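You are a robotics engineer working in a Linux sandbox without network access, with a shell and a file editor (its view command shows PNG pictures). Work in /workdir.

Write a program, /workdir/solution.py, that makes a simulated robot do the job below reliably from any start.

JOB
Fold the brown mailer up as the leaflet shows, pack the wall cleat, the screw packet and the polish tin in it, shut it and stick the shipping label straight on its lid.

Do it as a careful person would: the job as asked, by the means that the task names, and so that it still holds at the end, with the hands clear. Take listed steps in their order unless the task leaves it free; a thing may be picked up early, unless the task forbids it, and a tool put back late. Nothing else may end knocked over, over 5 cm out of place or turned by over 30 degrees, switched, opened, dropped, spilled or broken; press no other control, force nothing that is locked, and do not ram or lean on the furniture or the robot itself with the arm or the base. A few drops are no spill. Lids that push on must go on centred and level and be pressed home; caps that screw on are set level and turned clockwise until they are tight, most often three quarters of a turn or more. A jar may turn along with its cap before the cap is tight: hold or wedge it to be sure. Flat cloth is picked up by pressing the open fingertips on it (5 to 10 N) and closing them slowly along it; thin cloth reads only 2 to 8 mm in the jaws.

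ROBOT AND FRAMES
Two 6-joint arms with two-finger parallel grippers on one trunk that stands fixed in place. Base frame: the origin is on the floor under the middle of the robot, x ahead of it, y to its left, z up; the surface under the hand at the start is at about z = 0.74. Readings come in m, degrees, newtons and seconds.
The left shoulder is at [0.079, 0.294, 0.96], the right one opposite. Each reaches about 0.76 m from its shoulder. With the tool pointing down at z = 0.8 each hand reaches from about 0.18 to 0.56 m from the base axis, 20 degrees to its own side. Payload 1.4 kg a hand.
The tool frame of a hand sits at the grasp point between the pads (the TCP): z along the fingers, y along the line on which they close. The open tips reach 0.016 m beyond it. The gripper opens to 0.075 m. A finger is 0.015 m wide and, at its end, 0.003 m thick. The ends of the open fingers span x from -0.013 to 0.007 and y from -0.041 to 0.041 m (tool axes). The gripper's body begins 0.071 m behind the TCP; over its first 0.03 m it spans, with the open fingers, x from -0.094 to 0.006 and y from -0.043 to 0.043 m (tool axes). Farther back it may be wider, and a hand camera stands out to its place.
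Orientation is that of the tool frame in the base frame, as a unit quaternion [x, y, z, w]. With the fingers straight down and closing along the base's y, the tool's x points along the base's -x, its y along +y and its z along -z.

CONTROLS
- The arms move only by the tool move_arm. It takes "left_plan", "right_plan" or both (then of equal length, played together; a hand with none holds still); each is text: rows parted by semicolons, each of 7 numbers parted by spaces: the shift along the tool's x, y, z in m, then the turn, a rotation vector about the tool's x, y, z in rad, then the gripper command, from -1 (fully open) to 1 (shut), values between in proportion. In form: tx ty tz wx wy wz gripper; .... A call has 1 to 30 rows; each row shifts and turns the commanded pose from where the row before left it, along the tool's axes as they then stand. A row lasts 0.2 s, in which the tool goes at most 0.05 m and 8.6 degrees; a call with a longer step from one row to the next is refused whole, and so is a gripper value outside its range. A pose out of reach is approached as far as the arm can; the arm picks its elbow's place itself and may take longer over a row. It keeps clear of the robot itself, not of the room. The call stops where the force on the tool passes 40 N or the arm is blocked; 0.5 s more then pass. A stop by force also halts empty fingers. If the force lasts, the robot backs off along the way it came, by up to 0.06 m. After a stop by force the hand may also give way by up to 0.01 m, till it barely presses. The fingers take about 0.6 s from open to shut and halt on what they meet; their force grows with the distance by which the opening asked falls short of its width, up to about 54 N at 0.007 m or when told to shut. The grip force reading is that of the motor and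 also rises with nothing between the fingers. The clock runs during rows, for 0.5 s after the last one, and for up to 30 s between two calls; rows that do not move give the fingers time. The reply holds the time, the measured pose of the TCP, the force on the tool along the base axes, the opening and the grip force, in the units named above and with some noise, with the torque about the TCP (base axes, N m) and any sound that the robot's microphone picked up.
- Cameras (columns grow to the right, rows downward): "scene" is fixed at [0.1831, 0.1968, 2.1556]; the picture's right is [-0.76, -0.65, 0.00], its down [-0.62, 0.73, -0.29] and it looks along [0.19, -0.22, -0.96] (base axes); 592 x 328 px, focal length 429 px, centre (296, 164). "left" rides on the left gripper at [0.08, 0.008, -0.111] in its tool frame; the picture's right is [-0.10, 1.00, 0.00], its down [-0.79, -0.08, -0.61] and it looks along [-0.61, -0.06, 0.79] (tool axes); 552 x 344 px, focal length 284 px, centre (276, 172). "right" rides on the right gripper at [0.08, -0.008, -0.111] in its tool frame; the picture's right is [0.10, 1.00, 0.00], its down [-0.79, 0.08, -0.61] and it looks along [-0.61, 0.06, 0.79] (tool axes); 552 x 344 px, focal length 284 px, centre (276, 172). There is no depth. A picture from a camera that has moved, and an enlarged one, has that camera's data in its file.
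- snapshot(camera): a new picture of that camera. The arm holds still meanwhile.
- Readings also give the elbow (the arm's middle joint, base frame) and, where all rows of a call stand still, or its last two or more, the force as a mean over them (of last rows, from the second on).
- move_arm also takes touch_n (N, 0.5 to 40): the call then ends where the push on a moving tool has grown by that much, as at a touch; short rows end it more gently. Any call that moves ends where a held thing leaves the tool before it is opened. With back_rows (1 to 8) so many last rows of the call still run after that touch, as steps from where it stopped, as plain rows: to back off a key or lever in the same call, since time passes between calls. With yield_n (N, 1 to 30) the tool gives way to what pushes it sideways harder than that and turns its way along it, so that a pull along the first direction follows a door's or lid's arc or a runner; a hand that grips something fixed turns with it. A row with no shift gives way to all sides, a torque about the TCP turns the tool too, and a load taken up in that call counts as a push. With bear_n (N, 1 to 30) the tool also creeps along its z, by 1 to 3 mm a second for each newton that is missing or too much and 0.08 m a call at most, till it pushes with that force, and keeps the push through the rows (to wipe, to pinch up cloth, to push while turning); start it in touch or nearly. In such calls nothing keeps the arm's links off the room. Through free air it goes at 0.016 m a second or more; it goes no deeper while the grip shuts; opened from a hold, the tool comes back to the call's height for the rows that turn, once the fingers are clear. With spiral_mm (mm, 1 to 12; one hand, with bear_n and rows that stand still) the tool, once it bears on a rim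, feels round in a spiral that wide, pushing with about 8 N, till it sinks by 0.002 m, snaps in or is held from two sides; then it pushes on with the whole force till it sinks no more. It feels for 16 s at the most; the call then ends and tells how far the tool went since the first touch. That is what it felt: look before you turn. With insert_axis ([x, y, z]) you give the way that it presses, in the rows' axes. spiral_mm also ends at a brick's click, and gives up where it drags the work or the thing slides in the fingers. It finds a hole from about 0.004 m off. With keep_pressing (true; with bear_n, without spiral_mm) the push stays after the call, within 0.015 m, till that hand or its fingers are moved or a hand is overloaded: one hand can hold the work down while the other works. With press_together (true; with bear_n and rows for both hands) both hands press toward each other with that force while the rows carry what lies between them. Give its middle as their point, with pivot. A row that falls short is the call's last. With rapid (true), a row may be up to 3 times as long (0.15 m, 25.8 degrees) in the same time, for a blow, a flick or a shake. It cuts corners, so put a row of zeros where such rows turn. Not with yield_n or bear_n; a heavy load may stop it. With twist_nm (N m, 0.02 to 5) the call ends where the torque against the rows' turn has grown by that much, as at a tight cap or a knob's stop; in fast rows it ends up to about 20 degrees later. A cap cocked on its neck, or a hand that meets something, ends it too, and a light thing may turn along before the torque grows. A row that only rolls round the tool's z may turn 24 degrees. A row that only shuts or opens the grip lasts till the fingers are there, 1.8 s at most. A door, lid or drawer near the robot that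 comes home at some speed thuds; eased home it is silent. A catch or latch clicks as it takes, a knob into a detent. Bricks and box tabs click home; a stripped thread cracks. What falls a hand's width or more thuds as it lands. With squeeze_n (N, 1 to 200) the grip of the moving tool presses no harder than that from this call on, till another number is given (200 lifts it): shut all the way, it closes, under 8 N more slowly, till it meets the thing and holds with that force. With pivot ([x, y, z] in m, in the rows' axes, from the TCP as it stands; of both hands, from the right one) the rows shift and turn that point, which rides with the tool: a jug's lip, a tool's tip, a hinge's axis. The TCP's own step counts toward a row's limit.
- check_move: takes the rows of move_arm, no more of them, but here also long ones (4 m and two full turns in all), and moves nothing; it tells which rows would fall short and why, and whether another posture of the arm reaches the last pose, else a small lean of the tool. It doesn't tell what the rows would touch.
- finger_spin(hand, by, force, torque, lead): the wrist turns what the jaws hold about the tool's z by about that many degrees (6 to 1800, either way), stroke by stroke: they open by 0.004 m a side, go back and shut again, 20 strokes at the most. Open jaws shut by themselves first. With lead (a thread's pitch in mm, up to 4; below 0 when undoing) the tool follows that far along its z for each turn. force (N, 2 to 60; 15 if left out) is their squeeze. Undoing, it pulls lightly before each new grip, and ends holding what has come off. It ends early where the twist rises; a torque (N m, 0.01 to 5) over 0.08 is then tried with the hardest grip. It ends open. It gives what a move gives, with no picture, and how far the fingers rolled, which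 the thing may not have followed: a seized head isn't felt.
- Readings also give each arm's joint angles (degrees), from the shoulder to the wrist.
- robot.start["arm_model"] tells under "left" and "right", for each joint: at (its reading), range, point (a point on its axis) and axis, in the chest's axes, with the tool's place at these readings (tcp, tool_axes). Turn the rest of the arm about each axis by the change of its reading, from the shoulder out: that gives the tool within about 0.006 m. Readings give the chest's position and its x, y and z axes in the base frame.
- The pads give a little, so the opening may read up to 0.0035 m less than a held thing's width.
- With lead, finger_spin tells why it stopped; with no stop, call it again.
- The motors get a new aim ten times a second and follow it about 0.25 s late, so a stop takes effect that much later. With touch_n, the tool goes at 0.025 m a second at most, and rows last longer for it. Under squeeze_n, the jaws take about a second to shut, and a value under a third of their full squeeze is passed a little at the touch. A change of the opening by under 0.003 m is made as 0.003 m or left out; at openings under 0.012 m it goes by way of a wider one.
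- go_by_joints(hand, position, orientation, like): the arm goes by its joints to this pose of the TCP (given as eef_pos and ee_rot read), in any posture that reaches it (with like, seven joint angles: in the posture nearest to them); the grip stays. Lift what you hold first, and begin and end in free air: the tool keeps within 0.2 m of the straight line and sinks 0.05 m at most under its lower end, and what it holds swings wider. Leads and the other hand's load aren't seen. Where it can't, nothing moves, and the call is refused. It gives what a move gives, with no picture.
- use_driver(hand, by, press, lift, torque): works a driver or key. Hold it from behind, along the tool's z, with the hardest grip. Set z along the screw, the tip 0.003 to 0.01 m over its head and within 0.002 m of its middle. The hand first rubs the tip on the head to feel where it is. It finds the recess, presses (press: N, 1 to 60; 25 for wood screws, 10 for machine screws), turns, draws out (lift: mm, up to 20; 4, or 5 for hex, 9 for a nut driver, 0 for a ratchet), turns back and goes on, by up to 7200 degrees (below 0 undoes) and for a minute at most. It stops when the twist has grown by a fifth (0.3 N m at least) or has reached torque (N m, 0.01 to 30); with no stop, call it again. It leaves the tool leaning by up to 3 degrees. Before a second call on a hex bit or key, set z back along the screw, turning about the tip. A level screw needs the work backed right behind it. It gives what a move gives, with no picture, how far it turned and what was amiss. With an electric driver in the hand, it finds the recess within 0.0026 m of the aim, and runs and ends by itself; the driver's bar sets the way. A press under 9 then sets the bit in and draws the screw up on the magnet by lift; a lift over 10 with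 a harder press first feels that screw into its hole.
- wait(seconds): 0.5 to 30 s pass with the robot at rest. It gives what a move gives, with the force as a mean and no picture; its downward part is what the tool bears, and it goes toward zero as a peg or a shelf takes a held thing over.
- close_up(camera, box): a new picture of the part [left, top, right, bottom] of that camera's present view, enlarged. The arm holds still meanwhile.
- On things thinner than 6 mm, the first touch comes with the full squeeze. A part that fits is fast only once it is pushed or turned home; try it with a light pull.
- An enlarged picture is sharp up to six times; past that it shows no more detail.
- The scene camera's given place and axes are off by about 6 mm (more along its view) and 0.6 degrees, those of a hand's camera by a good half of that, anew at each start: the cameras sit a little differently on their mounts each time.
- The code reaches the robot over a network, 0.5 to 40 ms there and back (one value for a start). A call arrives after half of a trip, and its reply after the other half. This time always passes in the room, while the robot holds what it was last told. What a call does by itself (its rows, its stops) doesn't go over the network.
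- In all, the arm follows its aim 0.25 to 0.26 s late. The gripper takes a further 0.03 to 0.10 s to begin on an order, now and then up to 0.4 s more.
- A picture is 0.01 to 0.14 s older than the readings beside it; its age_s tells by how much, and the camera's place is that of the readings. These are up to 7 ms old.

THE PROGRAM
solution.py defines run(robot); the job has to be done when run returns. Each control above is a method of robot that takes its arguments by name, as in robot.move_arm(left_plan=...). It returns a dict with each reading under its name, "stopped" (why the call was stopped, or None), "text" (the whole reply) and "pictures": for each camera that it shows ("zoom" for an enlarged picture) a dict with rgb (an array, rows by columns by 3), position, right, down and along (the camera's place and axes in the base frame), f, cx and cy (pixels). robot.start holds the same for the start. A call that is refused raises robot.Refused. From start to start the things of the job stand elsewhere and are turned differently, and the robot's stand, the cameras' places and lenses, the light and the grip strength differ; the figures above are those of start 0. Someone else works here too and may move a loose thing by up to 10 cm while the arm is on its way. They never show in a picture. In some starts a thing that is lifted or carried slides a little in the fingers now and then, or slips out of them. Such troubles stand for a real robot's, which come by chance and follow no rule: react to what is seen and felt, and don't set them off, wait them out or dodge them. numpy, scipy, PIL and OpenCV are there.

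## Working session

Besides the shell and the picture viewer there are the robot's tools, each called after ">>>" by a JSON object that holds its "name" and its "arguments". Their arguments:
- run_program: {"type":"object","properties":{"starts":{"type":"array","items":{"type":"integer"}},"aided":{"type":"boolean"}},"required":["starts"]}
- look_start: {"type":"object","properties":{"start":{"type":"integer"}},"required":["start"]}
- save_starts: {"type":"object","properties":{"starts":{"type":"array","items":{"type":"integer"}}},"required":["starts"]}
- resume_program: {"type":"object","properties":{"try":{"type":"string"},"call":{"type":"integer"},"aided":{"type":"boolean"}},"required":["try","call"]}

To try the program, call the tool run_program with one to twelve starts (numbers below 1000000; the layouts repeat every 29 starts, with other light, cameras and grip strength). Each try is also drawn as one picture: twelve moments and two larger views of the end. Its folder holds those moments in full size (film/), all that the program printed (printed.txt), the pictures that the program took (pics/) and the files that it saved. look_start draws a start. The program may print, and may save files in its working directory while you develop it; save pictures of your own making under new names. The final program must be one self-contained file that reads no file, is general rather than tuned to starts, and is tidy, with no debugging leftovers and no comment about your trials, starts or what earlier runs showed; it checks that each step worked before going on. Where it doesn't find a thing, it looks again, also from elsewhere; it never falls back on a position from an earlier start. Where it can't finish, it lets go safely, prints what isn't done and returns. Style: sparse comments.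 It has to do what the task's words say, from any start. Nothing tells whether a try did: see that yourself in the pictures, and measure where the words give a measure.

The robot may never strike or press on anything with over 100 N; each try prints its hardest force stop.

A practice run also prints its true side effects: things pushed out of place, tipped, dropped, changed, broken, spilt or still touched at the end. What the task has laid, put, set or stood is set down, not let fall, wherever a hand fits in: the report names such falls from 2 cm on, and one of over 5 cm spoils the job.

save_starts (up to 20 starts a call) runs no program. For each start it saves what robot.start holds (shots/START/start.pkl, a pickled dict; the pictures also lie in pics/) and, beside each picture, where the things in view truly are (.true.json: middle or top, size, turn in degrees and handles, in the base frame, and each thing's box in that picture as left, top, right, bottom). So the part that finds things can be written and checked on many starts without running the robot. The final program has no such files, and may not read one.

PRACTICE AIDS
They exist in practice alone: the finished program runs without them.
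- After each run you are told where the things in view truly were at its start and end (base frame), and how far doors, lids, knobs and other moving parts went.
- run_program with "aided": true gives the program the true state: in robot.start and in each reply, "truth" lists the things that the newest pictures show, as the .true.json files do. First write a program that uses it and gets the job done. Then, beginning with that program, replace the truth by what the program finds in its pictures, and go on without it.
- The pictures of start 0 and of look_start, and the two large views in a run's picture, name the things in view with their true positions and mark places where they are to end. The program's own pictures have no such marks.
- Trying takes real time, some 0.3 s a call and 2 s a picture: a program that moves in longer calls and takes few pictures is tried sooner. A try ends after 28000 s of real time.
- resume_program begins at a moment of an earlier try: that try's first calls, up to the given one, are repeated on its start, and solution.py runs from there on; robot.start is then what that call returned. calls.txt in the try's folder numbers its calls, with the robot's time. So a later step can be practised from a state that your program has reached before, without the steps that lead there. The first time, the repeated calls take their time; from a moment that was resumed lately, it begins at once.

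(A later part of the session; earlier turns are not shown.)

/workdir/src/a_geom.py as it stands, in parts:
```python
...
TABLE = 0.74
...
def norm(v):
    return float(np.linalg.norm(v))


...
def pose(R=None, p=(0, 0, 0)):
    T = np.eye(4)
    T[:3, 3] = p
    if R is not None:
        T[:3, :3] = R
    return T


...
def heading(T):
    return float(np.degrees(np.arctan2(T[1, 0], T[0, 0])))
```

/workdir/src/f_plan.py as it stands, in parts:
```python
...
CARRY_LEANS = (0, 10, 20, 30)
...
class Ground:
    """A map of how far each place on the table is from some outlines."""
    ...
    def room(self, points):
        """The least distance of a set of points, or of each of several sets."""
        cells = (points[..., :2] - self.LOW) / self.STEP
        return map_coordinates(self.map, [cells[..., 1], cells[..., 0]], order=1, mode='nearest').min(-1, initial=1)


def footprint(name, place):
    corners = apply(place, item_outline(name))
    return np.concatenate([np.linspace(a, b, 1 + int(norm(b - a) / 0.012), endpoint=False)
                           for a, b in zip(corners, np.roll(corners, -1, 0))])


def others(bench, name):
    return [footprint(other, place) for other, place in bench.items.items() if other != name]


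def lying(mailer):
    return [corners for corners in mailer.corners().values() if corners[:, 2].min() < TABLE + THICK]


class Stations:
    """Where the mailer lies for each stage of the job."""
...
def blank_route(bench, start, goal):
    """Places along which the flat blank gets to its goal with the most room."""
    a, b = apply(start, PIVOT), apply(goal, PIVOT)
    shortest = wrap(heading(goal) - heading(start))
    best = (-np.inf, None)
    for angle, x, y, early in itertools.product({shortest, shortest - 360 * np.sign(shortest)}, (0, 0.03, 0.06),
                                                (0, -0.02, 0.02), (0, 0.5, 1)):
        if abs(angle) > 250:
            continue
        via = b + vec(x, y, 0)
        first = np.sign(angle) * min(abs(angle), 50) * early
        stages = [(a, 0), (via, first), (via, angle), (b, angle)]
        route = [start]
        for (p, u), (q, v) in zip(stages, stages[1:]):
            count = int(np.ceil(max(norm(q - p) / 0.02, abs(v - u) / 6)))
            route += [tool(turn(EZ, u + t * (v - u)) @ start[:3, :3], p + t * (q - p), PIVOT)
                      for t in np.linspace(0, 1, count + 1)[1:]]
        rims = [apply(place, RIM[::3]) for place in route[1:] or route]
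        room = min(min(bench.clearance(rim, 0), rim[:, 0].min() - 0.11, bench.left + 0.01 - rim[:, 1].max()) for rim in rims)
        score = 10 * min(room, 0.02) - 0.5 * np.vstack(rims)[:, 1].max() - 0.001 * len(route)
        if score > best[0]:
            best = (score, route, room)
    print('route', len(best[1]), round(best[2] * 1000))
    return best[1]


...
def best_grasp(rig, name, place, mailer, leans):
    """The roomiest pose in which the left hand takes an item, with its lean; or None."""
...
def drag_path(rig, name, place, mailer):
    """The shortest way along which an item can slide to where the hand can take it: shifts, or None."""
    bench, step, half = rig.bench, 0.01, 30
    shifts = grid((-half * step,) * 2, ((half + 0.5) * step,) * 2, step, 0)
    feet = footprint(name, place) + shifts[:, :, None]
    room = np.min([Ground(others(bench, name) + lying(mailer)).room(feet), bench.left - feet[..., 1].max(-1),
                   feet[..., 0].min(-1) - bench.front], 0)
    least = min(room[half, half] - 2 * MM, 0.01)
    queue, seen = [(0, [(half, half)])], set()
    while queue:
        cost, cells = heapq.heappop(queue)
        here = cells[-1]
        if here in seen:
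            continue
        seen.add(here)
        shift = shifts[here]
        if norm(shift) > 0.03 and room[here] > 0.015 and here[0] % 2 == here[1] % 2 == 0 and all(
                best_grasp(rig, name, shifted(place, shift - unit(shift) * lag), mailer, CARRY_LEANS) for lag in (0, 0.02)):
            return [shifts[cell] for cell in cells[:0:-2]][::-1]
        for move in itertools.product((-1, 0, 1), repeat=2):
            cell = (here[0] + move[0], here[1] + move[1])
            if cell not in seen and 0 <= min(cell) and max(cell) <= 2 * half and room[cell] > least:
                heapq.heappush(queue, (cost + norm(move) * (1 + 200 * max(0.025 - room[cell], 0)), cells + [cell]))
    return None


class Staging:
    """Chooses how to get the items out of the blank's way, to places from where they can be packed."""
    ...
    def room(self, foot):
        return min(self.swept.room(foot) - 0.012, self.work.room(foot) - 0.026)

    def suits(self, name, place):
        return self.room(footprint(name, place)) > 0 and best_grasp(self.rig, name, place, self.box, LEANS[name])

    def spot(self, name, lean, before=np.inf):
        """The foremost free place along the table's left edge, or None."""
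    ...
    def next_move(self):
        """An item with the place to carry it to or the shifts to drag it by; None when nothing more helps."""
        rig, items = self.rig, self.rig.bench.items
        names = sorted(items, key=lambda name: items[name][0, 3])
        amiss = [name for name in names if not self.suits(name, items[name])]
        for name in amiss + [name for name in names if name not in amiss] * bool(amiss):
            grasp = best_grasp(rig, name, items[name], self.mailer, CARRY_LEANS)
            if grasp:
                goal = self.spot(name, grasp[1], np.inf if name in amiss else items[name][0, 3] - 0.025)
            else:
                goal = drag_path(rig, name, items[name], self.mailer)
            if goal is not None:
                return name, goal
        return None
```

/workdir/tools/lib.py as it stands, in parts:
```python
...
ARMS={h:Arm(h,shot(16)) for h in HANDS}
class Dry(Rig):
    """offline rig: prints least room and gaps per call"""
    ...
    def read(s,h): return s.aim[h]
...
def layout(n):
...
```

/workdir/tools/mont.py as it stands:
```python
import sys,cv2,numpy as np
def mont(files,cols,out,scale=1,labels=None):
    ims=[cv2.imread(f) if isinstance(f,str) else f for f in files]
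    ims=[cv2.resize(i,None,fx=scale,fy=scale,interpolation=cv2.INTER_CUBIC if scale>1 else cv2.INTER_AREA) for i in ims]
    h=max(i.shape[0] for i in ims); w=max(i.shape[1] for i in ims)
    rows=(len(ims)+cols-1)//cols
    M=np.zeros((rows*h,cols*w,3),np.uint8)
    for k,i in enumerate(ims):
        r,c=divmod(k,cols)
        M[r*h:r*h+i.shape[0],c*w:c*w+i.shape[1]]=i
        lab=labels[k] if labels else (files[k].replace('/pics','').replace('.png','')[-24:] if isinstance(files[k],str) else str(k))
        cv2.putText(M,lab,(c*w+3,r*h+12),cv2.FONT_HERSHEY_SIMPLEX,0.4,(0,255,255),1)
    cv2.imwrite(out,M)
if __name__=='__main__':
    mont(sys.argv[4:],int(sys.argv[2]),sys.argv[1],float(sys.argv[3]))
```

```bash
cd /workdir && ls runs | tail -3 && ls -la --time-style=full-iso runs/069 | head -20 && cat runs/069/calls.txt | awk 'NR%40==1' | cut -c1-150 && cat src/x_base.py | head -40
```

```text
066_start16
067_start16
069_start16
import numpy as np, cv2, pickle
from scipy.spatial.transform import Rotation as Rot
np.set_printoptions(precision=4,suppress=True,linewidth=200)
def rv(R): return Rot.from_matrix(R).as_rotvec()
def rm(v): return Rot.from_rotvec(v).as_matrix()
def unit(v): v=np.asarray(v,float); return v/np.linalg.norm(v)
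def frame(z,x):
    z=unit(z); x=np.asarray(x,float); x=unit(x-z*(x@z)); return np.c_[x,np.cross(z,x),z]
DOWN=frame([0,0,-1],[-1,0,0])
class Bot:
    def __init__(s,robot):
        s.r=robot; s.last=robot.start
        s.cmd={h:s.pose(h) for h in('left','right')}; s.g={'left':-1,'right':-1}
    def pose(s,h): return np.array(s.last[h+'_eef_pos']),Rot.from_quat(s.last[h+'_ee_rot']).as_matrix()
    def go(s,v=0.04,w=0.13,**kw):
        tg={h:kw.pop(h) for h in('left','right') if h in kw}
        n=1
        for h,t in tg.items():
            p,R=s.cmd[h]; n=max(n,int(np.ceil(np.linalg.norm(t[0]-p)/v)),int(np.ceil(np.linalg.norm(rv(R.T@t[1]))/w)))
        rows={}
        for h,t in tg.items():
            p,R=s.cmd[h]; dr=rv(R.T@t[1])/n; dp=(np.array(t[0])-p)/n; rr=[]
            if len(t)>2: s.g[h]=t[2]
            for k in range(n):
                rr.append(' '.join('%.6f'%x for x in [*(R.T@dp),*dr,s.g[h]])); R=R@rm(dr)
            rows[h]=rr; s.cmd[h]=(np.array(t[0],float),t[1])
        for k in range(0,n,30):
            s.last=s.r.move_arm(**{h+'_plan':';'.join(r[k:k+30]) for h,r in rows.items()},**kw)
        if s.last['stopped']: print('STOP',s.last['stopped'])
        return s.last
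    def rep(s,h,tag=''):
        p,R=s.pose(h); print(tag,h,'t',s.last['time_s'],'p',p,'err mm',(p-s.cmd[h][0])*1000,'deg',np.degrees(rv(R@s.cmd[h][1].T)).round(2),'F',s.last[h+'_contact_force'])ls: cannot access 'runs/069': No such file or directory
cat: runs/069/calls.txt: No such file or directory
```

```bash
cd /workdir && python3 tools/stage.py 6 17 4 23 27 14 0 1 2 3
```

```text
6 route 7 44
   eat:move tin:move BAD screw packet 13s
17 route 7 65
   eat:move ket:drag72 ket:move tin:drag39 tin:move 5s
4 route 4 11
   eat:drag84 eat:move ket:move 3s
23 route 5 16
   eat:drag39 tin:move ket:move 4s
27 route 5 25
   tin:move eat:move ket:drag156 13s
14 route 8 12
   eat:drag44 eat:move tin:drag40 tin:move 4s
0 route 5 52
   eat:move ket:move 2s
1 route 10 57
   ket:drag39 1s
2 route 6 31
   eat:move ket:move 2s
3 route 6 68
   ket:move eat:move 2s
```

View /workdir/v/a.png

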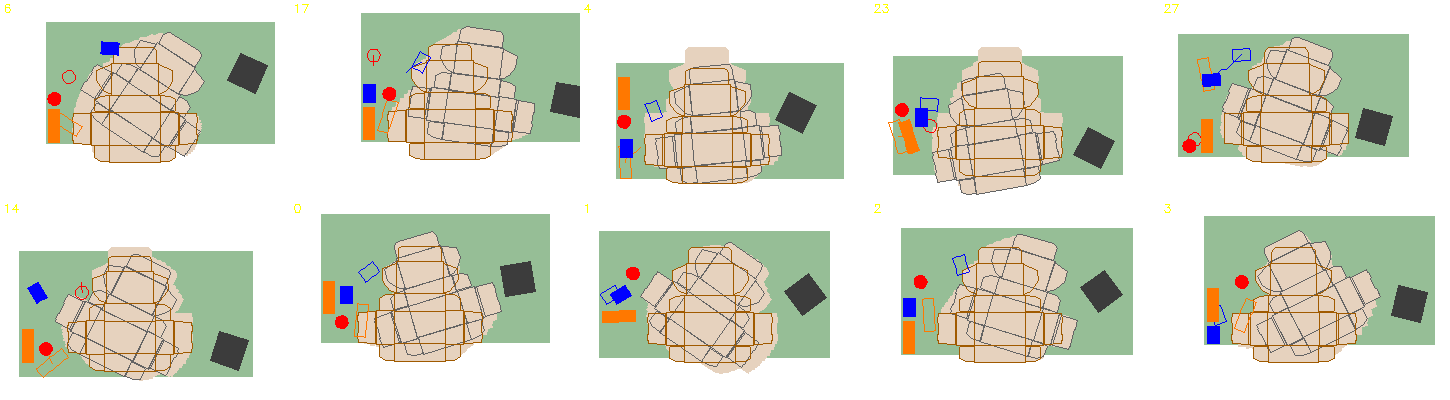

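```bash
cd /workdir && ls -la --time-style=full-iso runs/069_start16 | head -20 && cat runs/069_start16/calls.txt | awk 'NR%40==1' | cut -c1-150; ls -la --time-style=full-iso runs/069_start16/pics | awk 'NR%60==4' | head; du -sh runs; df -h . | tail -1
```

```text
total 1264
drwxr-xr-x  4 agent agent    4096 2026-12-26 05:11:01.591764563 +0000 .
drwxr-xr-x 69 agent agent    4096 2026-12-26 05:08:40.799759417 +0000 ..
-rw-r--r--  1 agent agent    8341 1970-01-01 00:00:00.000000000 +0000 calls.txt
-rw-r--r--  1 agent agent    7405 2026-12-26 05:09:34.681563952 +0000 ck_lab1.pkl
drwxr-xr-x  2 agent agent    4096 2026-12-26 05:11:01.579764562 +0000 film
-rw-r--r--  1 agent agent 1116979 1970-01-01 00:00:00.000000000 +0000 film.png
-rw-r--r--  1 agent agent   51708 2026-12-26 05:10:41.376376527 +0000 log.pkl
drwxr-xr-x  2 agent agent    4096 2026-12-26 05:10:42.123502163 +0000 pics
-rw-r--r--  1 agent agent    2218 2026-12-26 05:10:36.691763652 +0000 printed.txt
-rw-r--r--  1 agent agent   80324 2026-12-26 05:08:40.804812544 +0000 solution.py
1 1.1 s move_arm
41 52.8 s move_arm
81 143.6 s move_arm
121 222.7 s move_arm
161 280.4 s snapshot
201 330.8 s move_arm
241 386.6 s snapshot
281 447.4 s move_arm
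321 533.8 s move_arm
361 612.9 s snapshot
401 675.7 s snapshot
-rw-r--r-- 1 agent agent    197 1970-01-01 00:00:00.000000000 +0000 427_scene.json
523M	runs
/dev/vda        252G  2.1G   80G   3% /
```

```bash
cd /workdir && cat > /tmp/t.py <<'E'
exec(open('/workdir/tools/lib.py').read())
print(np.degrees(ARMS['left'].limits).T)
far=[]
for n in range(29):
    b,m,items=layout(n)
    far.append(max((round(norm(p[:2,3]-ARMS['left'].base[:2])*1000),k[-3:],n) for k,p in items.items()))
print(sorted(far)[-8:])
b,m,items=layout(6); rig=Dry(); rig.bench=b; S=Stations(b)
route=blank_route(b,m.place,S.flat); G=Staging(rig,m,route,S)
for i in range(2):
    k,g=G.next_move(); items[k]=g; print(k,g[:2,3])
p=items['screw packet']; print(p[:2,3],heading(p), Ground(lying(m)).room(footprint('screw packet',p)))
for x in np.arange(0.62,0.38,-0.03):
    print('%.2f'%x,*['%4s'%(lambda g:g and g[1])(best_grasp(rig,'screw packet',pose(p[:3,:3],(x,y,TABLE)),m,CARRY_LEANS)) for y in np.arange(0.33,0.07,-0.03)])
E
python3 /tmp/t.py
```

```text
[[-148.  -88.    2.  -88.    2. -118.]
 [ 173.  118.  175.   88.  178.  118.]]
[(578, 'ket', 2), (580, 'ket', 13), (598, 'ket', 10), (607, 'ket', 8), (609, 'ket', 27), (647, 'ket', 17), (657, 'tin', 26), (664, 'ket', 6)]
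route 7 44
wall cleat [0.4 0.3]
polish tin [0.5 0.3]
[0.7 0.1] -4.0 0.039696973
0.62 None None None None None None None None None
0.59 None None None None None None None None None
0.56 None   30   20    0    0 None None None None
0.53 None None None   10    0 None None None None
0.50 None None    0   10    0 None None None None
0.47 None None None   10    0 None None None None
0.44 None None None   10    0    0 None None None
0.41 None None None   10    0    0 None None None
```

```bash
cd /workdir && cat >> /tmp/t.py <<'E'
print({k:v[:2,3]*1000 for k,v in items.items()}, b.left,b.front,b.back)
print(best_grasp(rig,'screw packet',p,m,CARRY_LEANS))
print(drag_path(rig,'screw packet',p,m))
g=Ground(others(b,'screw packet')+lying(m))
for x in np.arange(0.68,0.44,-0.02):
    print('%.2f'%x,*['%4d%s'%(g.room(footprint('screw packet',pose(p[:3,:3],(x,y,TABLE))))*1000,'*' if best_grasp(rig,'screw packet',pose(p[:3,:3],(x,y,TABLE)),m,CARRY_LEANS) else ' ') for y in np.arange(0.32,0.07,-0.02)])
E
python3 /tmp/t.py | tail -17
```

```text
0.41 None None None   10    0    0 None None None
{'wall cleat': array([375., 302.]), 'screw packet': array([686.,  80.]), 'polish tin': array([485., 302.])} 0.3350000000000011 0.30500000000000016 0.7900000000000006
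None
None
0.68  143   125   108    92    76    60    46    33    30    31    33    34    34 
0.66  124   117   100    81    64    48    32    18    10    11    13    14    19 
0.64  104   105    89    74    56    37    20     4    -9    -8    -4    -5     3 
0.62   84    86    77    61    46    30    12    -7   -24   -20   -21   -21   -16 
0.60   64    66    66    49    33    19     3   -15   -32   -37   -35   -32   -32 
0.58   44    46    47    39    22     6    -9   -25   -42   -48   -49   -49   -47 
0.56   24    26*   27*   28*   13*   -6*  -23   -37   -51   -63   -62   -62   -61 
0.54    4     6     7     8*   10*   -9*  -22*  -36   -52   -61   -65   -73   -73 
0.52  -16   -16   -14   -12*    3*   -9*  -25*  -38   -51   -61   -66   -73   -88 
0.50  -17   -19   -18   -19*   -2*   -8*  -20   -32   -43   -56   -68   -76   -89 
0.48  -10    -8   -15   -19*    1*    8*   -4   -16   -28   -42   -57   -73   -89 
0.46  -21   -23   -25   -19*    3*   23*   10*   -8*  -24   -40   -55   -70   -89 
0.44  -21   -24   -23   -19*    3*   23*    9*   -9*  -26*  -39   -54   -70   -89 
```

```bash
cd /workdir && python3 - <<'E'
import re
f='src/f_plan.py'; s=open(f).read()
s=s.replace("for lag in (0, 0.02)):","for lag in (-0.005, 0.01)):")
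s=s.replace("""        amiss = [name for name in names if not self.suits(name, items[name])]
        for name in amiss + [name for name in names if name not in amiss] * bool(amiss):
            grasp = best_grasp(rig, name, items[name], self.mailer, CARRY_LEANS)
            if grasp:
                goal = self.spot(name, grasp[1], np.inf if name in amiss else items[name][0, 3] - 0.025)
""","""        amiss = [name for name in names if not self.suits(name, items[name])]
        grasps = {name: best_grasp(rig, name, items[name], self.mailer, CARRY_LEANS) for name in names}
        for name in sorted(names, key=lambda name: (name not in amiss, bool(grasps[name]))) * bool(amiss):
            if grasps[name]:
                goal = self.spot(name, grasps[name][1], np.inf if name in amiss else items[name][0, 3] - 0.025)
""")
s=s.replace("    print('route', len(best[1]), round(best[2] * 1000))\n","").replace("best = (score, route, room)","best = (score, route)")
open(f,'w').write(s)
E
python3 tools/stage.py
```

```text
0    eat:move ket:move 2s
1    ket:drag39 1s
2    eat:move ket:move 2s
3    ket:move eat:move 2s
4    eat:drag84 eat:move ket:move 3s
5    ket:drag39 eat:move ket:move 3s
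6    eat:move tin:move ket:drag216 15s
7    eat:move 2s
8    ket:drag72 eat:move ket:move 3s
9    ket:drag39 1s
10    eat:move tin:move ket:drag100 13s
11    eat:drag72 tin:move ket:move 4s
12    eat:move 1s
13    ket:drag72 eat:move tin:move ket:move 5s
14    eat:drag44 tin:drag40 eat:move tin:move 4s
15    eat:move tin:move ket:move 4s
16    ket:drag39 ket:move 2s
17    ket:drag72 tin:drag39 eat:move ket:move tin:move 5s
18    ket:drag39 eat:move 2s
19    eat:move ket:move 3s
20    eat:move tin:move ket:move 4s
21    eat:move tin:move ket:drag101 11s
22    ket:drag39 eat:move ket:move 3s
23    eat:drag39 tin:move ket:move 4s
24    eat:move tin:move ket:move 4s
25    eat:move tin:move ket:move 4s
26    ket:drag63 tin:drag63 tin:move 6s
27    tin:move eat:move ket:drag156 14s
28    eat:move 2s
```

```bash
cd /workdir && awk '/^def lab\(/,0' runs/067_start16/solution.py | cut -c1-220; cat runs/067_start16/printed.txt | cut -c1-200 | head -30; cat runs/069_start16/printed.txt | cut -c1-200
```

```text
def lab(rig,tag,cams=('scene',)):
    r=rig.robot
    for c in cams: rig.look(c)
    for k,v in rig.robot.truth.items():
        if k=='shipping label' and v['call']>=rig.robot.n-len(cams)+1: print('    ',r.n,tag,*[v[a] for a in ('centre','yaw','tilt','foot_top_z')],*[r.truth['brown mailer'][a] for a in('centre','yaw')])
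def run(robot):
    rig,st=restore(robot); m=st['m']; L=st['L']; extra=st['extra']
    m=relook(rig,m.folded({'lid':91,'back':91}))
    P=m.place@pose(None,vec(20,0,69.5)*MM)
    box=lambda L:apply(L,vec((-60,-60,0),(60,60,0),(60,-60,0),(-60,60,0))*MM)
    beta=45
    R=P[:3,:3]@turn(EX,90-beta)@turn(EZ,90)@axes(-EZ,-EY)
    def at(y,z): return tool(R,apply(P,vec(0,y,z)*MM))
    def say(tag):
        print(rig.width('right')*1000,rig.force('right'),apply(inv(P),apply(rig.where('right'),TIP))*1000,end=' ')
        lab(rig,tag)
    D=82; a0=beta+6
    rig.go('right',shifted(rig.goal('right'),EZ*0.04),at(50-D*cosd(a0),D*sind(a0)+40),step=0.025,rest=1)
    extra=settle(rig,'right',at(50-D*cosd(a0),D*sind(a0)+12),0,1*MM)
    say('hover')
    v=rig.zoom(box(P),0.06); rig.look('right')
    H=rig.where('right'); Rl=P[:3,:3]@turn(EX,-a0)
    G=pose(Rl,apply(H,TIP)+Rl[:,1]*0.032)
    F,share=fit_label([v],G,vec(.004,.004,.002,.05,.02,.05))
    print(share,apply(inv(P),apply(F,vec((-46,50,0),(46,50,0))*MM))*1000,heading(inv(P)@F))
    for a in (a0,42,32,22,10):
        r=np.interp(a,(10,30,a0),(79,81,D))
        rig.go('right',shifted(at(50-r*cosd(a),r*sind(a)),extra),step=0.004,rest=1)
        say(a)
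    rig.zoom(box(P),0.06); rig.look('right')
    save('lab2',rig,m=m,P=P,extra=extra)
    left=Side(rig,m,'left')
    Rl=left.facing(25,-10)
    T=tool(Rl,apply(P,vec(0,25,0)*MM))
    print(fmt(report(rig.arm['left'],T,0.04)),arms_gap(rig.arm,{'left':T,'right':rig.goal('right')},{'left':0.04,'right':0}) if 0 else '') if 0 else None
    rig.go('left',(shifted(T,vec(0,0.1,0.08)),0.04),shifted(T,EZ*0.03),rest=1)
    rig.go('left',shifted(T,EZ*0.005),rig.arm['left'].pushing(T,-EZ*8),step=0.006,rest=3)
    print('left',apply(inv(P),apply(rig.where('left'),TIP))*1000,rig.force('left'))
    say('pressed')
    rig.zoom(box(P),0.06); rig.look('right')
    rig.go('right',(rig.goal('right'),0.008),rest=3)
    say('open')
    rig.look('right')
    for y,z in ((-42,12),(-55,10),(-70,12),(-80,40)):
        rig.go('right',shifted(at(y,z),extra),step=0.004,rest=1)
        say('out'); rig.look('right')
    withdraw(rig,'left','right')
    say('free'); rig.zoom(box(P),0.06)
    save('lab3',rig,m=m,P=P,extra=extra)
  refit [358.2  -0.9] -86.7 239 {} ([0.359, -0.008, 0.741], -88.0)
0.2 [-1.4 -4.5 -0.4] [-0.6 -1.8 75.9]      405 hover [0.378, -0.026, 0.856] -87.0 53 [0.816, 0.897] [0.359, -0.008, 0.741] -88.0
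0.9 [[-46.8  48.9   8.8]
 [ 45.2  49.4  10.2]] 0.2704516312176829
0.2 [-0.5  0.4  2.6] [-0.3 -1.4 64.1]      409 51 [0.382, -0.025, 0.848] -87.0 46 [0.812, 0.885] [0.359, -0.008, 0.741] -88.0
0.2 [ 0.  -1.9  1.6] [ -0.7 -10.5  55. ]      411 42 [0.377, -0.026, 0.844] -87.0 38 [0.812, 0.876] [0.359, -0.008, 0.741] -88.0
0.2 [ 0.1 -0.1  3. ] [ -0.3 -18.1  43. ]      413 32 [0.373, -0.026, 0.838] -87.0 30 [0.812, 0.864] [0.359, -0.008, 0.741] -88.0
0.2 [ 0.5 -0.6  3.2] [  0.1 -24.6  31.3]      415 22 [0.369, -0.027, 0.832] -87.0 21 [0.811, 0.852] [0.359, -0.008, 0.741] -88.0
0.2 [ 0.3 -0.6  2.7] [  0.6 -26.4  15.2]      417 10 [0.368, -0.028, 0.823] -87.0 2 [0.809, 0.837] [0.358, -0.008, 0.741] -88.0
CK lab2 419 t 678.1
left [-1.5 21.8  8.3] [ 3.8  3.6 23. ]
0.2 [0.5 0.2 1.3] [ -0.1 -26.7  14.2]      422 pressed [0.367, -0.028, 0.822] -87.0 2 [0.809, 0.836] [0.358, -0.008, 0.741] -88.0
8.3 [ 0.1 -0.4  1.4] [  0.1 -27.2  14. ]      426 open [0.365, -0.028, 0.82] -87.0 2 [0.809, 0.83] [0.358, -0.008, 0.741] -88.0
8.3 [ 1.9  3.1 -1.8] [ -2.6 -40.4  10.6]      429 out [0.362, -0.028, 0.814] -87.0 2 [0.809, 0.819] [0.358, -0.008, 0.741] -88.0
8.3 [ 2.1  2.4 -2.7] [ -1.7 -53.6   8.3]      432 out [0.361, -0.028, 0.811] -87.0 2 [0.809, 0.812] [0.358, -0.008, 0.741] -88.0
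8.3 [ 0.9  2.6 -2.5] [ -2.4 -68.   10.2]      435 out [0.361, -0.028, 0.811] -87.0 2 [0.809, 0.812] [0.358, -0.008, 0.741] -88.0
8.3 [ 0.4 -0.3 -2.8] [ -1.7 -79.4  37.7]      438 out [0.361, -0.028, 0.811] -87.0 2 [0.809, 0.812] [0.358, -0.008, 0.741] -88.0
8.3 [-2.2  1.3 -2.5] [ 297.7 -101.3  150. ]      441 free [0.361, -0.028, 0.811] -87.0 2 [0.809, 0.812] [0.358, -0.008, 0.741] -88.0
CK lab3 442 t 696.6
  refit [358.3  -0.9] -86.6 248 {} ([0.359, -0.008, 0.741], -88.0)
[97, 97, 97, 96, 96, 96, 97, 97, 97, 97, 97, 97, 97]
72.2 [-0.1  0.5  3.5] [-15.5 -21.5  -7.4]      372 ready [0.49, -0.328, 0.815] -81.0 0 [0.814, 0.816] [0.359, -0.008, 0.741] -88.0
72.2 [-3.6 -0.9 -0.4] [-14.7 -10.6  -2.1]      374 3 [0.49, -0.328, 0.817] -81.0 0 [0.815, 0.819] [0.359, -0.008, 0.741] -88.0
62.300000000000004 [ 1.4  0.1 -2.1] [-15.9  -9.5   9.5]      376 6 [0.492, -0.328, 0.825] -81.0 0 [0.815, 0.834] [0.359, -0.008, 0.741] -88.0
12.200000000000001 [ 4.2  0.6 -0.1] [-16.  -13.7  16.8]      378 10 [0.502, -0.327, 0.84] -81.0 32 [0.815, 0.864] [0.359, -0.008, 0.741] -88.0
0.2 [ 3.1  0.5 -0.7] [-15.7 -15.8  16.2]      380 12 [0.502, -0.326, 0.838] -82.0 22 [0.815, 0.86] [0.359, -0.008, 0.741] -88.0
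0.4 [ 5.6  1.  -0.1] [-15.3 -16.2  16. ]      382 13 [0.502, -0.326, 0.838] -81.0 22 [0.815, 0.86] [0.359, -0.008, 0.741] -88.0
0.4 [-5.9 -1.5 -0.5] [-16.   30.9  82.2]      384 peeled [0.523, -0.321, 0.878] -81.0 77 [0.829, 0.927] [0.359, -0.008, 0.741] -88.0
0.4 [ 0.3  0.  -1.8] [-15.4  30.3 137.4]      386 up [0.522, -0.321, 0.932] -81.0 78 [0.883, 0.981] [0.359, -0.008, 0.741] -88.0
CK lab1 386 t 659.1
0.4 [ 0.2 -0.9  2. ] [-15.5   5.7  84.8]      390 hover [0.372, -0.028, 0.873] -88.0 62 [0.83, 0.917] [0.359, -0.008, 0.741] -88.0
0.4 [ 0.5 -0.1  1.4] [-15.7   6.2  72.8]      392 1 [0.372, -0.028, 0.861] -88.0 62 [0.817, 0.905] [0.359, -0.008, 0.741] -88.0
0.4 [0.8 0.6 0.7] [-15.2 -16.4  48.8]      394 0.5 [0.36, -0.029, 0.846] -88.0 44 [0.811, 0.881] [0.359, -0.008, 0.741] -88.0
0.4 [-0.2 -0.2  1.1] [-14.6 -26.5  18.8]      396 0 [0.357, -0.03, 0.83] -88.0 21 [0.81, 0.851] [0.359, -0.008, 0.741] -88.0
8.3 [-0.7 -3.   1.1] [-15.3 -27.6  16.9]      399 open [0.354, -0.03, 0.828] -88.0 12 [0.81, 0.846] [0.357, -0.008, 0.741] -88.0
8.3 [ 1.4  3.5 -0.3] [-15.2 -40.4  12.2]      401 out [0.348, -0.03, 0.823] -89.0 6 [0.81, 0.835] [0.356, -0.007, 0.741] -88.0
8.5 [2.4 4.8 0.3] [-14.8 -52.3   9.9]      403 out [0.34, -0.03, 0.819] -89.0 2 [0.809, 0.829] [0.348, -0.008, 0.741] -89.0
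8.3 [ 1.8  4.8 -2.7] [-16.  -67.4  18.5]      405 out [0.332, -0.03, 0.819] -90.0 2 [0.81, 0.828] [0.341, -0.007, 0.741] -89.0
```

```bash
cd /workdir && for r in 045 047 048 054 055 058 063; do echo "== $r"; awk '/^def run\(/,0' runs/${r}_start16/solution.py | cut -c1-200; done; grep -h -E "refit|held|shut|hold" runs/0{36,39,45,47,48,54,55,58,63}_start16/printed.txt | cut -c1-230 | head -60
```

```text
== 045
def run(robot):
    global SHOW
    rig,st=restore(robot); m=st['m']; SHOW=('shut','hold')
    r,l=Side(rig,m,'right'),Side(rig,m,'left')
    swing_back_wall(r,44,94,88,(30,38))
    m=relook(rig,m.folded({'back':88}),['back'])
    roll_side_wall(rig,m,'left')
    let_go(r); r.go(parked('right'))
    m=relook(rig,m.folded({'left outer':90,'left top':80,'left inner':100}),['back','front'])
    save('G',rig,m=m)
    SHOW=None
    roll_side_wall(rig,m,'right')
    let_go(l); let_go(r); withdraw(rig,*HANDS)
    m=relook(rig,m.folded({'right outer':90,'right top':80,'right inner':100}),['back','front','lid'])
    save('H',rig,m=m)
== 047
def run(robot):
    global SHOW
    rig,st=restore(robot); m=st['m']
    r,l=Side(rig,m,'right'),Side(rig,m,'left')
    slide(rig,m,on_table(0.38,0.11,-90),'left')
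    m=relook(rig,m,['back','front'])
    roll_side_wall(rig,m,'right')
    r,l=Side(rig,m,'right'),Side(rig,m,'left')
    let_go(l); let_go(r); withdraw(rig,*HANDS)
    m=relook(rig,m.folded({'right outer':90,'right top':80,'right inner':100}),['back','front','lid'])
    save('H',rig,m=m)
== 048
def run(robot):
    global SHOW
    rig,st=restore(robot); m=st['m']
    r=Side(rig,m,'right')
    grip_wall(r); slide(rig,m,on_table(0.36,0,-90),'right'); let_go(r); withdraw(rig,'right')
    m=relook(rig,m,['back','lid'])
    save('box',rig,m=m)
    for h in HANDS:
        crease_wing(rig,m,h)
        m=relook(rig,m.folded({h+' wing':95}),['lid','tuck',h+' wing'])
    tell(rig,'',pts=rim_points(m))
    save('wings',rig,m=m)
== 054
def run(robot):
    rig,st=restore(robot); m=st['m']
    I=items(rig)
    drag(rig,'screw packet',I['screw packet'],vec(-0.09,0.04,0))
    rig.go('left',parked('left'))
    move_box(rig,m,on_table(0.37,-0.04,-70))
    m=relook(rig,m,['lid'])
    I=items(rig)
    save('ready',rig,m=m,I=I)
    for k in ITEMS:
        put_in(rig,m,k,pick(rig,k,I[k],m))
        m=relook(rig,m,['lid'])
        where_items(rig,m)
    rig.go('left',parked('left'))
    move_box(rig,m,on_table(0.36,0,-90))
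    m=relook(rig,m,['lid'])
    save('packed',rig,m=m)
== 055
def run(robot):
    global SHOW
    SHOW=()
    rig,st=restore(robot); m=st['m']
    for h in HANDS:
        crease_wing(rig,m,h)
        m=relook(rig,m.folded({h+' wing':93}),['lid','tuck',h+' wing'])
    save('wings',rig,m=m)
    shut_lid(rig,m)
    print(angles(rig))
    m=relook(rig,m.folded({'lid':88,'tuck':90}),['lid'])
    rig.pause(20)
    print(angles(rig))
    save('shut',rig,m=m)
== 058
def run(robot):
    rig,st=restore(robot); m=st['m']
    crease_tuck(rig,m)
    print(angles(rig))
    m=relook(rig,m.folded({'lid':-5,'tuck':84}),['lid','tuck'])
    save('tuck',rig,m=m)
    shut_lid(rig,m)
    print(angles(rig))
    m=relook(rig,m.folded({'lid':88,'tuck':90}),['lid'])
    rig.pause(20)
    print(angles(rig))
    save('shut',rig,m=m)
== 063
def run(robot):
    rig,st=restore(robot); m=st['m']
    shut_lid(rig,m)
    print(angles(rig))
    m=relook(rig,m.folded({'lid':88,'tuck':90}),['lid'])
    rig.pause(20)
    print(angles(rig))
    save('shut',rig,m=m)
  refit [358.5  -2.2] -84.9 411 {'left back ear': 93} ([0.359, -0.009, 0.742], -86.0)
  refit [358.4  -1.7] -84.9 402 {'right back ear': 94} ([0.359, -0.008, 0.742], -86.0)
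  refit [374.3  -4.2] -89.2 373 {'back': 46, 'lid': 0} ([0.375, -0.011, 0.741], -90.0)
  refit [378.2  -6.2] -87.1 402 {'back': 45, 'front': 85} ([0.379, -0.013, 0.742], -88.0)
shut l [ 75.9 -69.6  37.7] [ 0.6 -0.3  0.1] w0.0 [108]  ([0.379, -0.013, 0.741], -88.0, 0) back=44 front=96 Lback ear=90 Ltop=1 Rback ear=90 Rfront ear=-6
  refit [380.   -6.4] -87.7 372 {'front': 84, 'left front ear': 92} ([0.38, -0.013, 0.741], -89.0)
shut r [ 74.7 -68.1  37.2] [ 0.8  0.3 -0.8] w0.0 [126]  ([0.38, -0.013, 0.741], -89.0, 0) back=44 front=96 Lback ear=90 Ltop=1 Rback ear=90 Rfront ear=1 Rtop=1
  refit [381.7  -6. ] -86.9 358 {'front': 84, 'right front ear': 92} ([0.381, -0.013, 0.741], -88.0)
held r [ 52.2 -55.2   1.9] [ 3.2  0.8 16.3] w0.0 [99]  ([0.379, -0.013, 0.741], -88.0, 0) back=44 front=84 Lback ear=90 Lfront ear=-6 Rback ear=90 Rfront ear=-6
shut l [ 75.2 -63.7  37.1] [ 3.1 -1.3 -0.1] w7.0 [107]  ([0.38, -0.014, 0.741], -89.0, 0) front=87 Lback ear=90 Lfront ear=172 Rback ear=90 Rfront ear=-6
  refit [379.8  -7.1] -88.0 407 {'front': 85, 'left front ear': 92} ([0.38, -0.014, 0.742], -89.0)
held l [ 55.6 -56.3   1.5] [ 0.1  2.1 18.1] w0.0 [119]  ([0.38, -0.014, 0.741], -89.0, 0) back=44 front=85 Lback ear=90 Lfront ear=90 Rback ear=90 Rfront ear=-6
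shut r [ 76.  -64.5  38.3] [3.5 1.2 0.2] w6.7 [127]  ([0.381, -0.013, 0.741], -89.0, 0) front=88 Lback ear=90 Lfront ear=90 Rback ear=90 Rfront ear=172
  refit [380.5  -6.6] -87.5 427 {'front': 85, 'right front ear': 92} ([0.381, -0.013, 0.742], -89.0)
  refit [382.3  -5.2] -87.2 377 {'back': 92, 'front': 85} ([0.383, -0.013, 0.741], -88.0)
  refit [387.5  -4. ] -86.2 387 {'back': 88} ([0.388, -0.011, 0.741], -87.0)
shut l [99.4 -7.5 24.8] [-4.9  1.6  8.1] w8.5 [157]  ([0.389, -0.014, 0.742], -89.0, 0) Lback ear=90 Lfront ear=90 Linner=112 Louter=90 Ltop=68 Rback ear=90 Rfront ear=90
hold l [99.1 -5.4 18.5] [-0.8 -1.7  5.8] w8.5 [161]  ([0.389, -0.014, 0.741], -89.0, 0) Lback ear=90 Lfront ear=90 Linner=100 Louter=90 Ltop=80 Rback ear=90 Rfront ear=90
  refit [388.2  -6.2] -87.3 387 {'back': 87, 'front': 87} ([0.389, -0.013, 0.742], -89.0)
  refit [382.8 109.5] -88.7 337 {'back': 87, 'front': 87} ([0.386, 0.102, 0.743], -90.0)
shut r [96.7 -6.3 28.2] [-1.8 -0.5 11.1] w8.5 [184]  ([0.386, 0.106, 0.741], -91.0, 0) Lback ear=90 Lfront ear=90 Linner=101 Louter=90 Ltop=80 Rback ear=90 Rfront ear=90 Rinner=108 Router=90 Rtop=72
hold r [96.2 -2.9 21.5] [-1.2  0.7  2.2] w8.5 [189]  ([0.387, 0.106, 0.741], -91.0, 0) Lback ear=90 Lfront ear=90 Linner=101 Louter=90 Ltop=80 Rback ear=90 Rfront ear=90 Rinner=99 Router=90 Rtop=82
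  refit [383.5 113.3] -89.5 380 {'back': 89, 'front': 88, 'lid': 0} ([0.387, 0.106, 0.741], -91.0)
  refit [362.1   1.8] -90.1 317 {'back': 89, 'lid': 0} ([0.363, -0.005, 0.741], -91.0)
held r [ 55.7  68.8 218.6] [-1.9 -0.7  1.2] w2.0 [207]  ([0.362, -0.005, 0.742], -91.0, 0) back=89 Rback ear=90 Rfront ear=90 Rinner=98 Router=90 Rtop=82
shut l [ 65.1  63.8 139.3] [-2.1  1.8  1.5] w5.8 [216]  ([0.36, -0.007, 0.742], -91.0, 1) back=90 Lfront ear=90 Linner=100 Lwing=172 Louter=90 Ltop=79 Rtop=82
  refit [359.3   0.3] -89.9 277 {'lid': 1, 'tuck': 1, 'left wing': 94} ([0.36, -0.007, 0.741], -91.0)
held l [ 55.2  66.3 217. ] [2.4 0.3 4.4] w2.0 [228]  ([0.359, -0.006, 0.742], -91.0, 0) back=90 Lfront ear=90 Linner=100 Lwing=93 Louter=90 Ltop=79 Rtop=82
shut r [ 64.4  62.3 140. ] [-1.3 -2.   1.3] w5.9 [237]  ([0.358, -0.005, 0.742], -92.0, 0) back=90 Lwing=93 Rback ear=90 Rfront ear=90 Rinner=98 Rwing=172 Router=90 Rtop=82 tuck=1
  refit [358.1   1.4] -90.5 282 {'lid': 1, 'tuck': 0, 'right wing': 95} ([0.358, -0.005, 0.741], -92.0)
  refit [370.8 -40.6] -70.3 327 {'lid': 0} ([0.37, -0.048, 0.741], -72.0)
held 43.2
  refit [371.5 -40.4] -70.4 310 {'lid': 0} ([0.371, -0.048, 0.741], -72.0)
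held 47.300000000000004
  refit [371.1 -40.5] -70.2 310 {'lid': 0} ([0.371, -0.048, 0.741], -71.0)
held 50.8
  refit [371.1 -40.6] -70.1 325 {'lid': 1} ([0.371, -0.048, 0.741], -71.0)
  refit [363.9  -0.8] -88.4 339 {'lid': 0} ([0.365, -0.008, 0.741], -89.0)
  refit [361.6  -2. ] -88.1 285 {'lid': 0, 'tuck': 0, 'left wing': 93} ([0.362, -0.009, 0.741], -89.0)
  refit [359.8  -1. ] -88.8 307 {'lid': 1, 'tuck': 0, 'right wing': 93} ([0.36, -0.008, 0.741], -90.0)
    shut_lid(rig,m)
  File "solution.py", line 1200, in shut_lid
  refit [360.5  -2. ] -87.8 351 {'lid': -15, 'tuck': 86} ([0.361, -0.009, 0.741], -89.0)
  refit [349.8  13.2] -85.4 115 {'lid': 88} ([0.27, -0.019, 0.741], -87.0)
CK shut 368 t 618.8
  refit [357.1  -1.3] -86.4 250 {'lid': 87} ([0.359, -0.008, 0.741], -88.0)
CK shut 364 t 633.6
```

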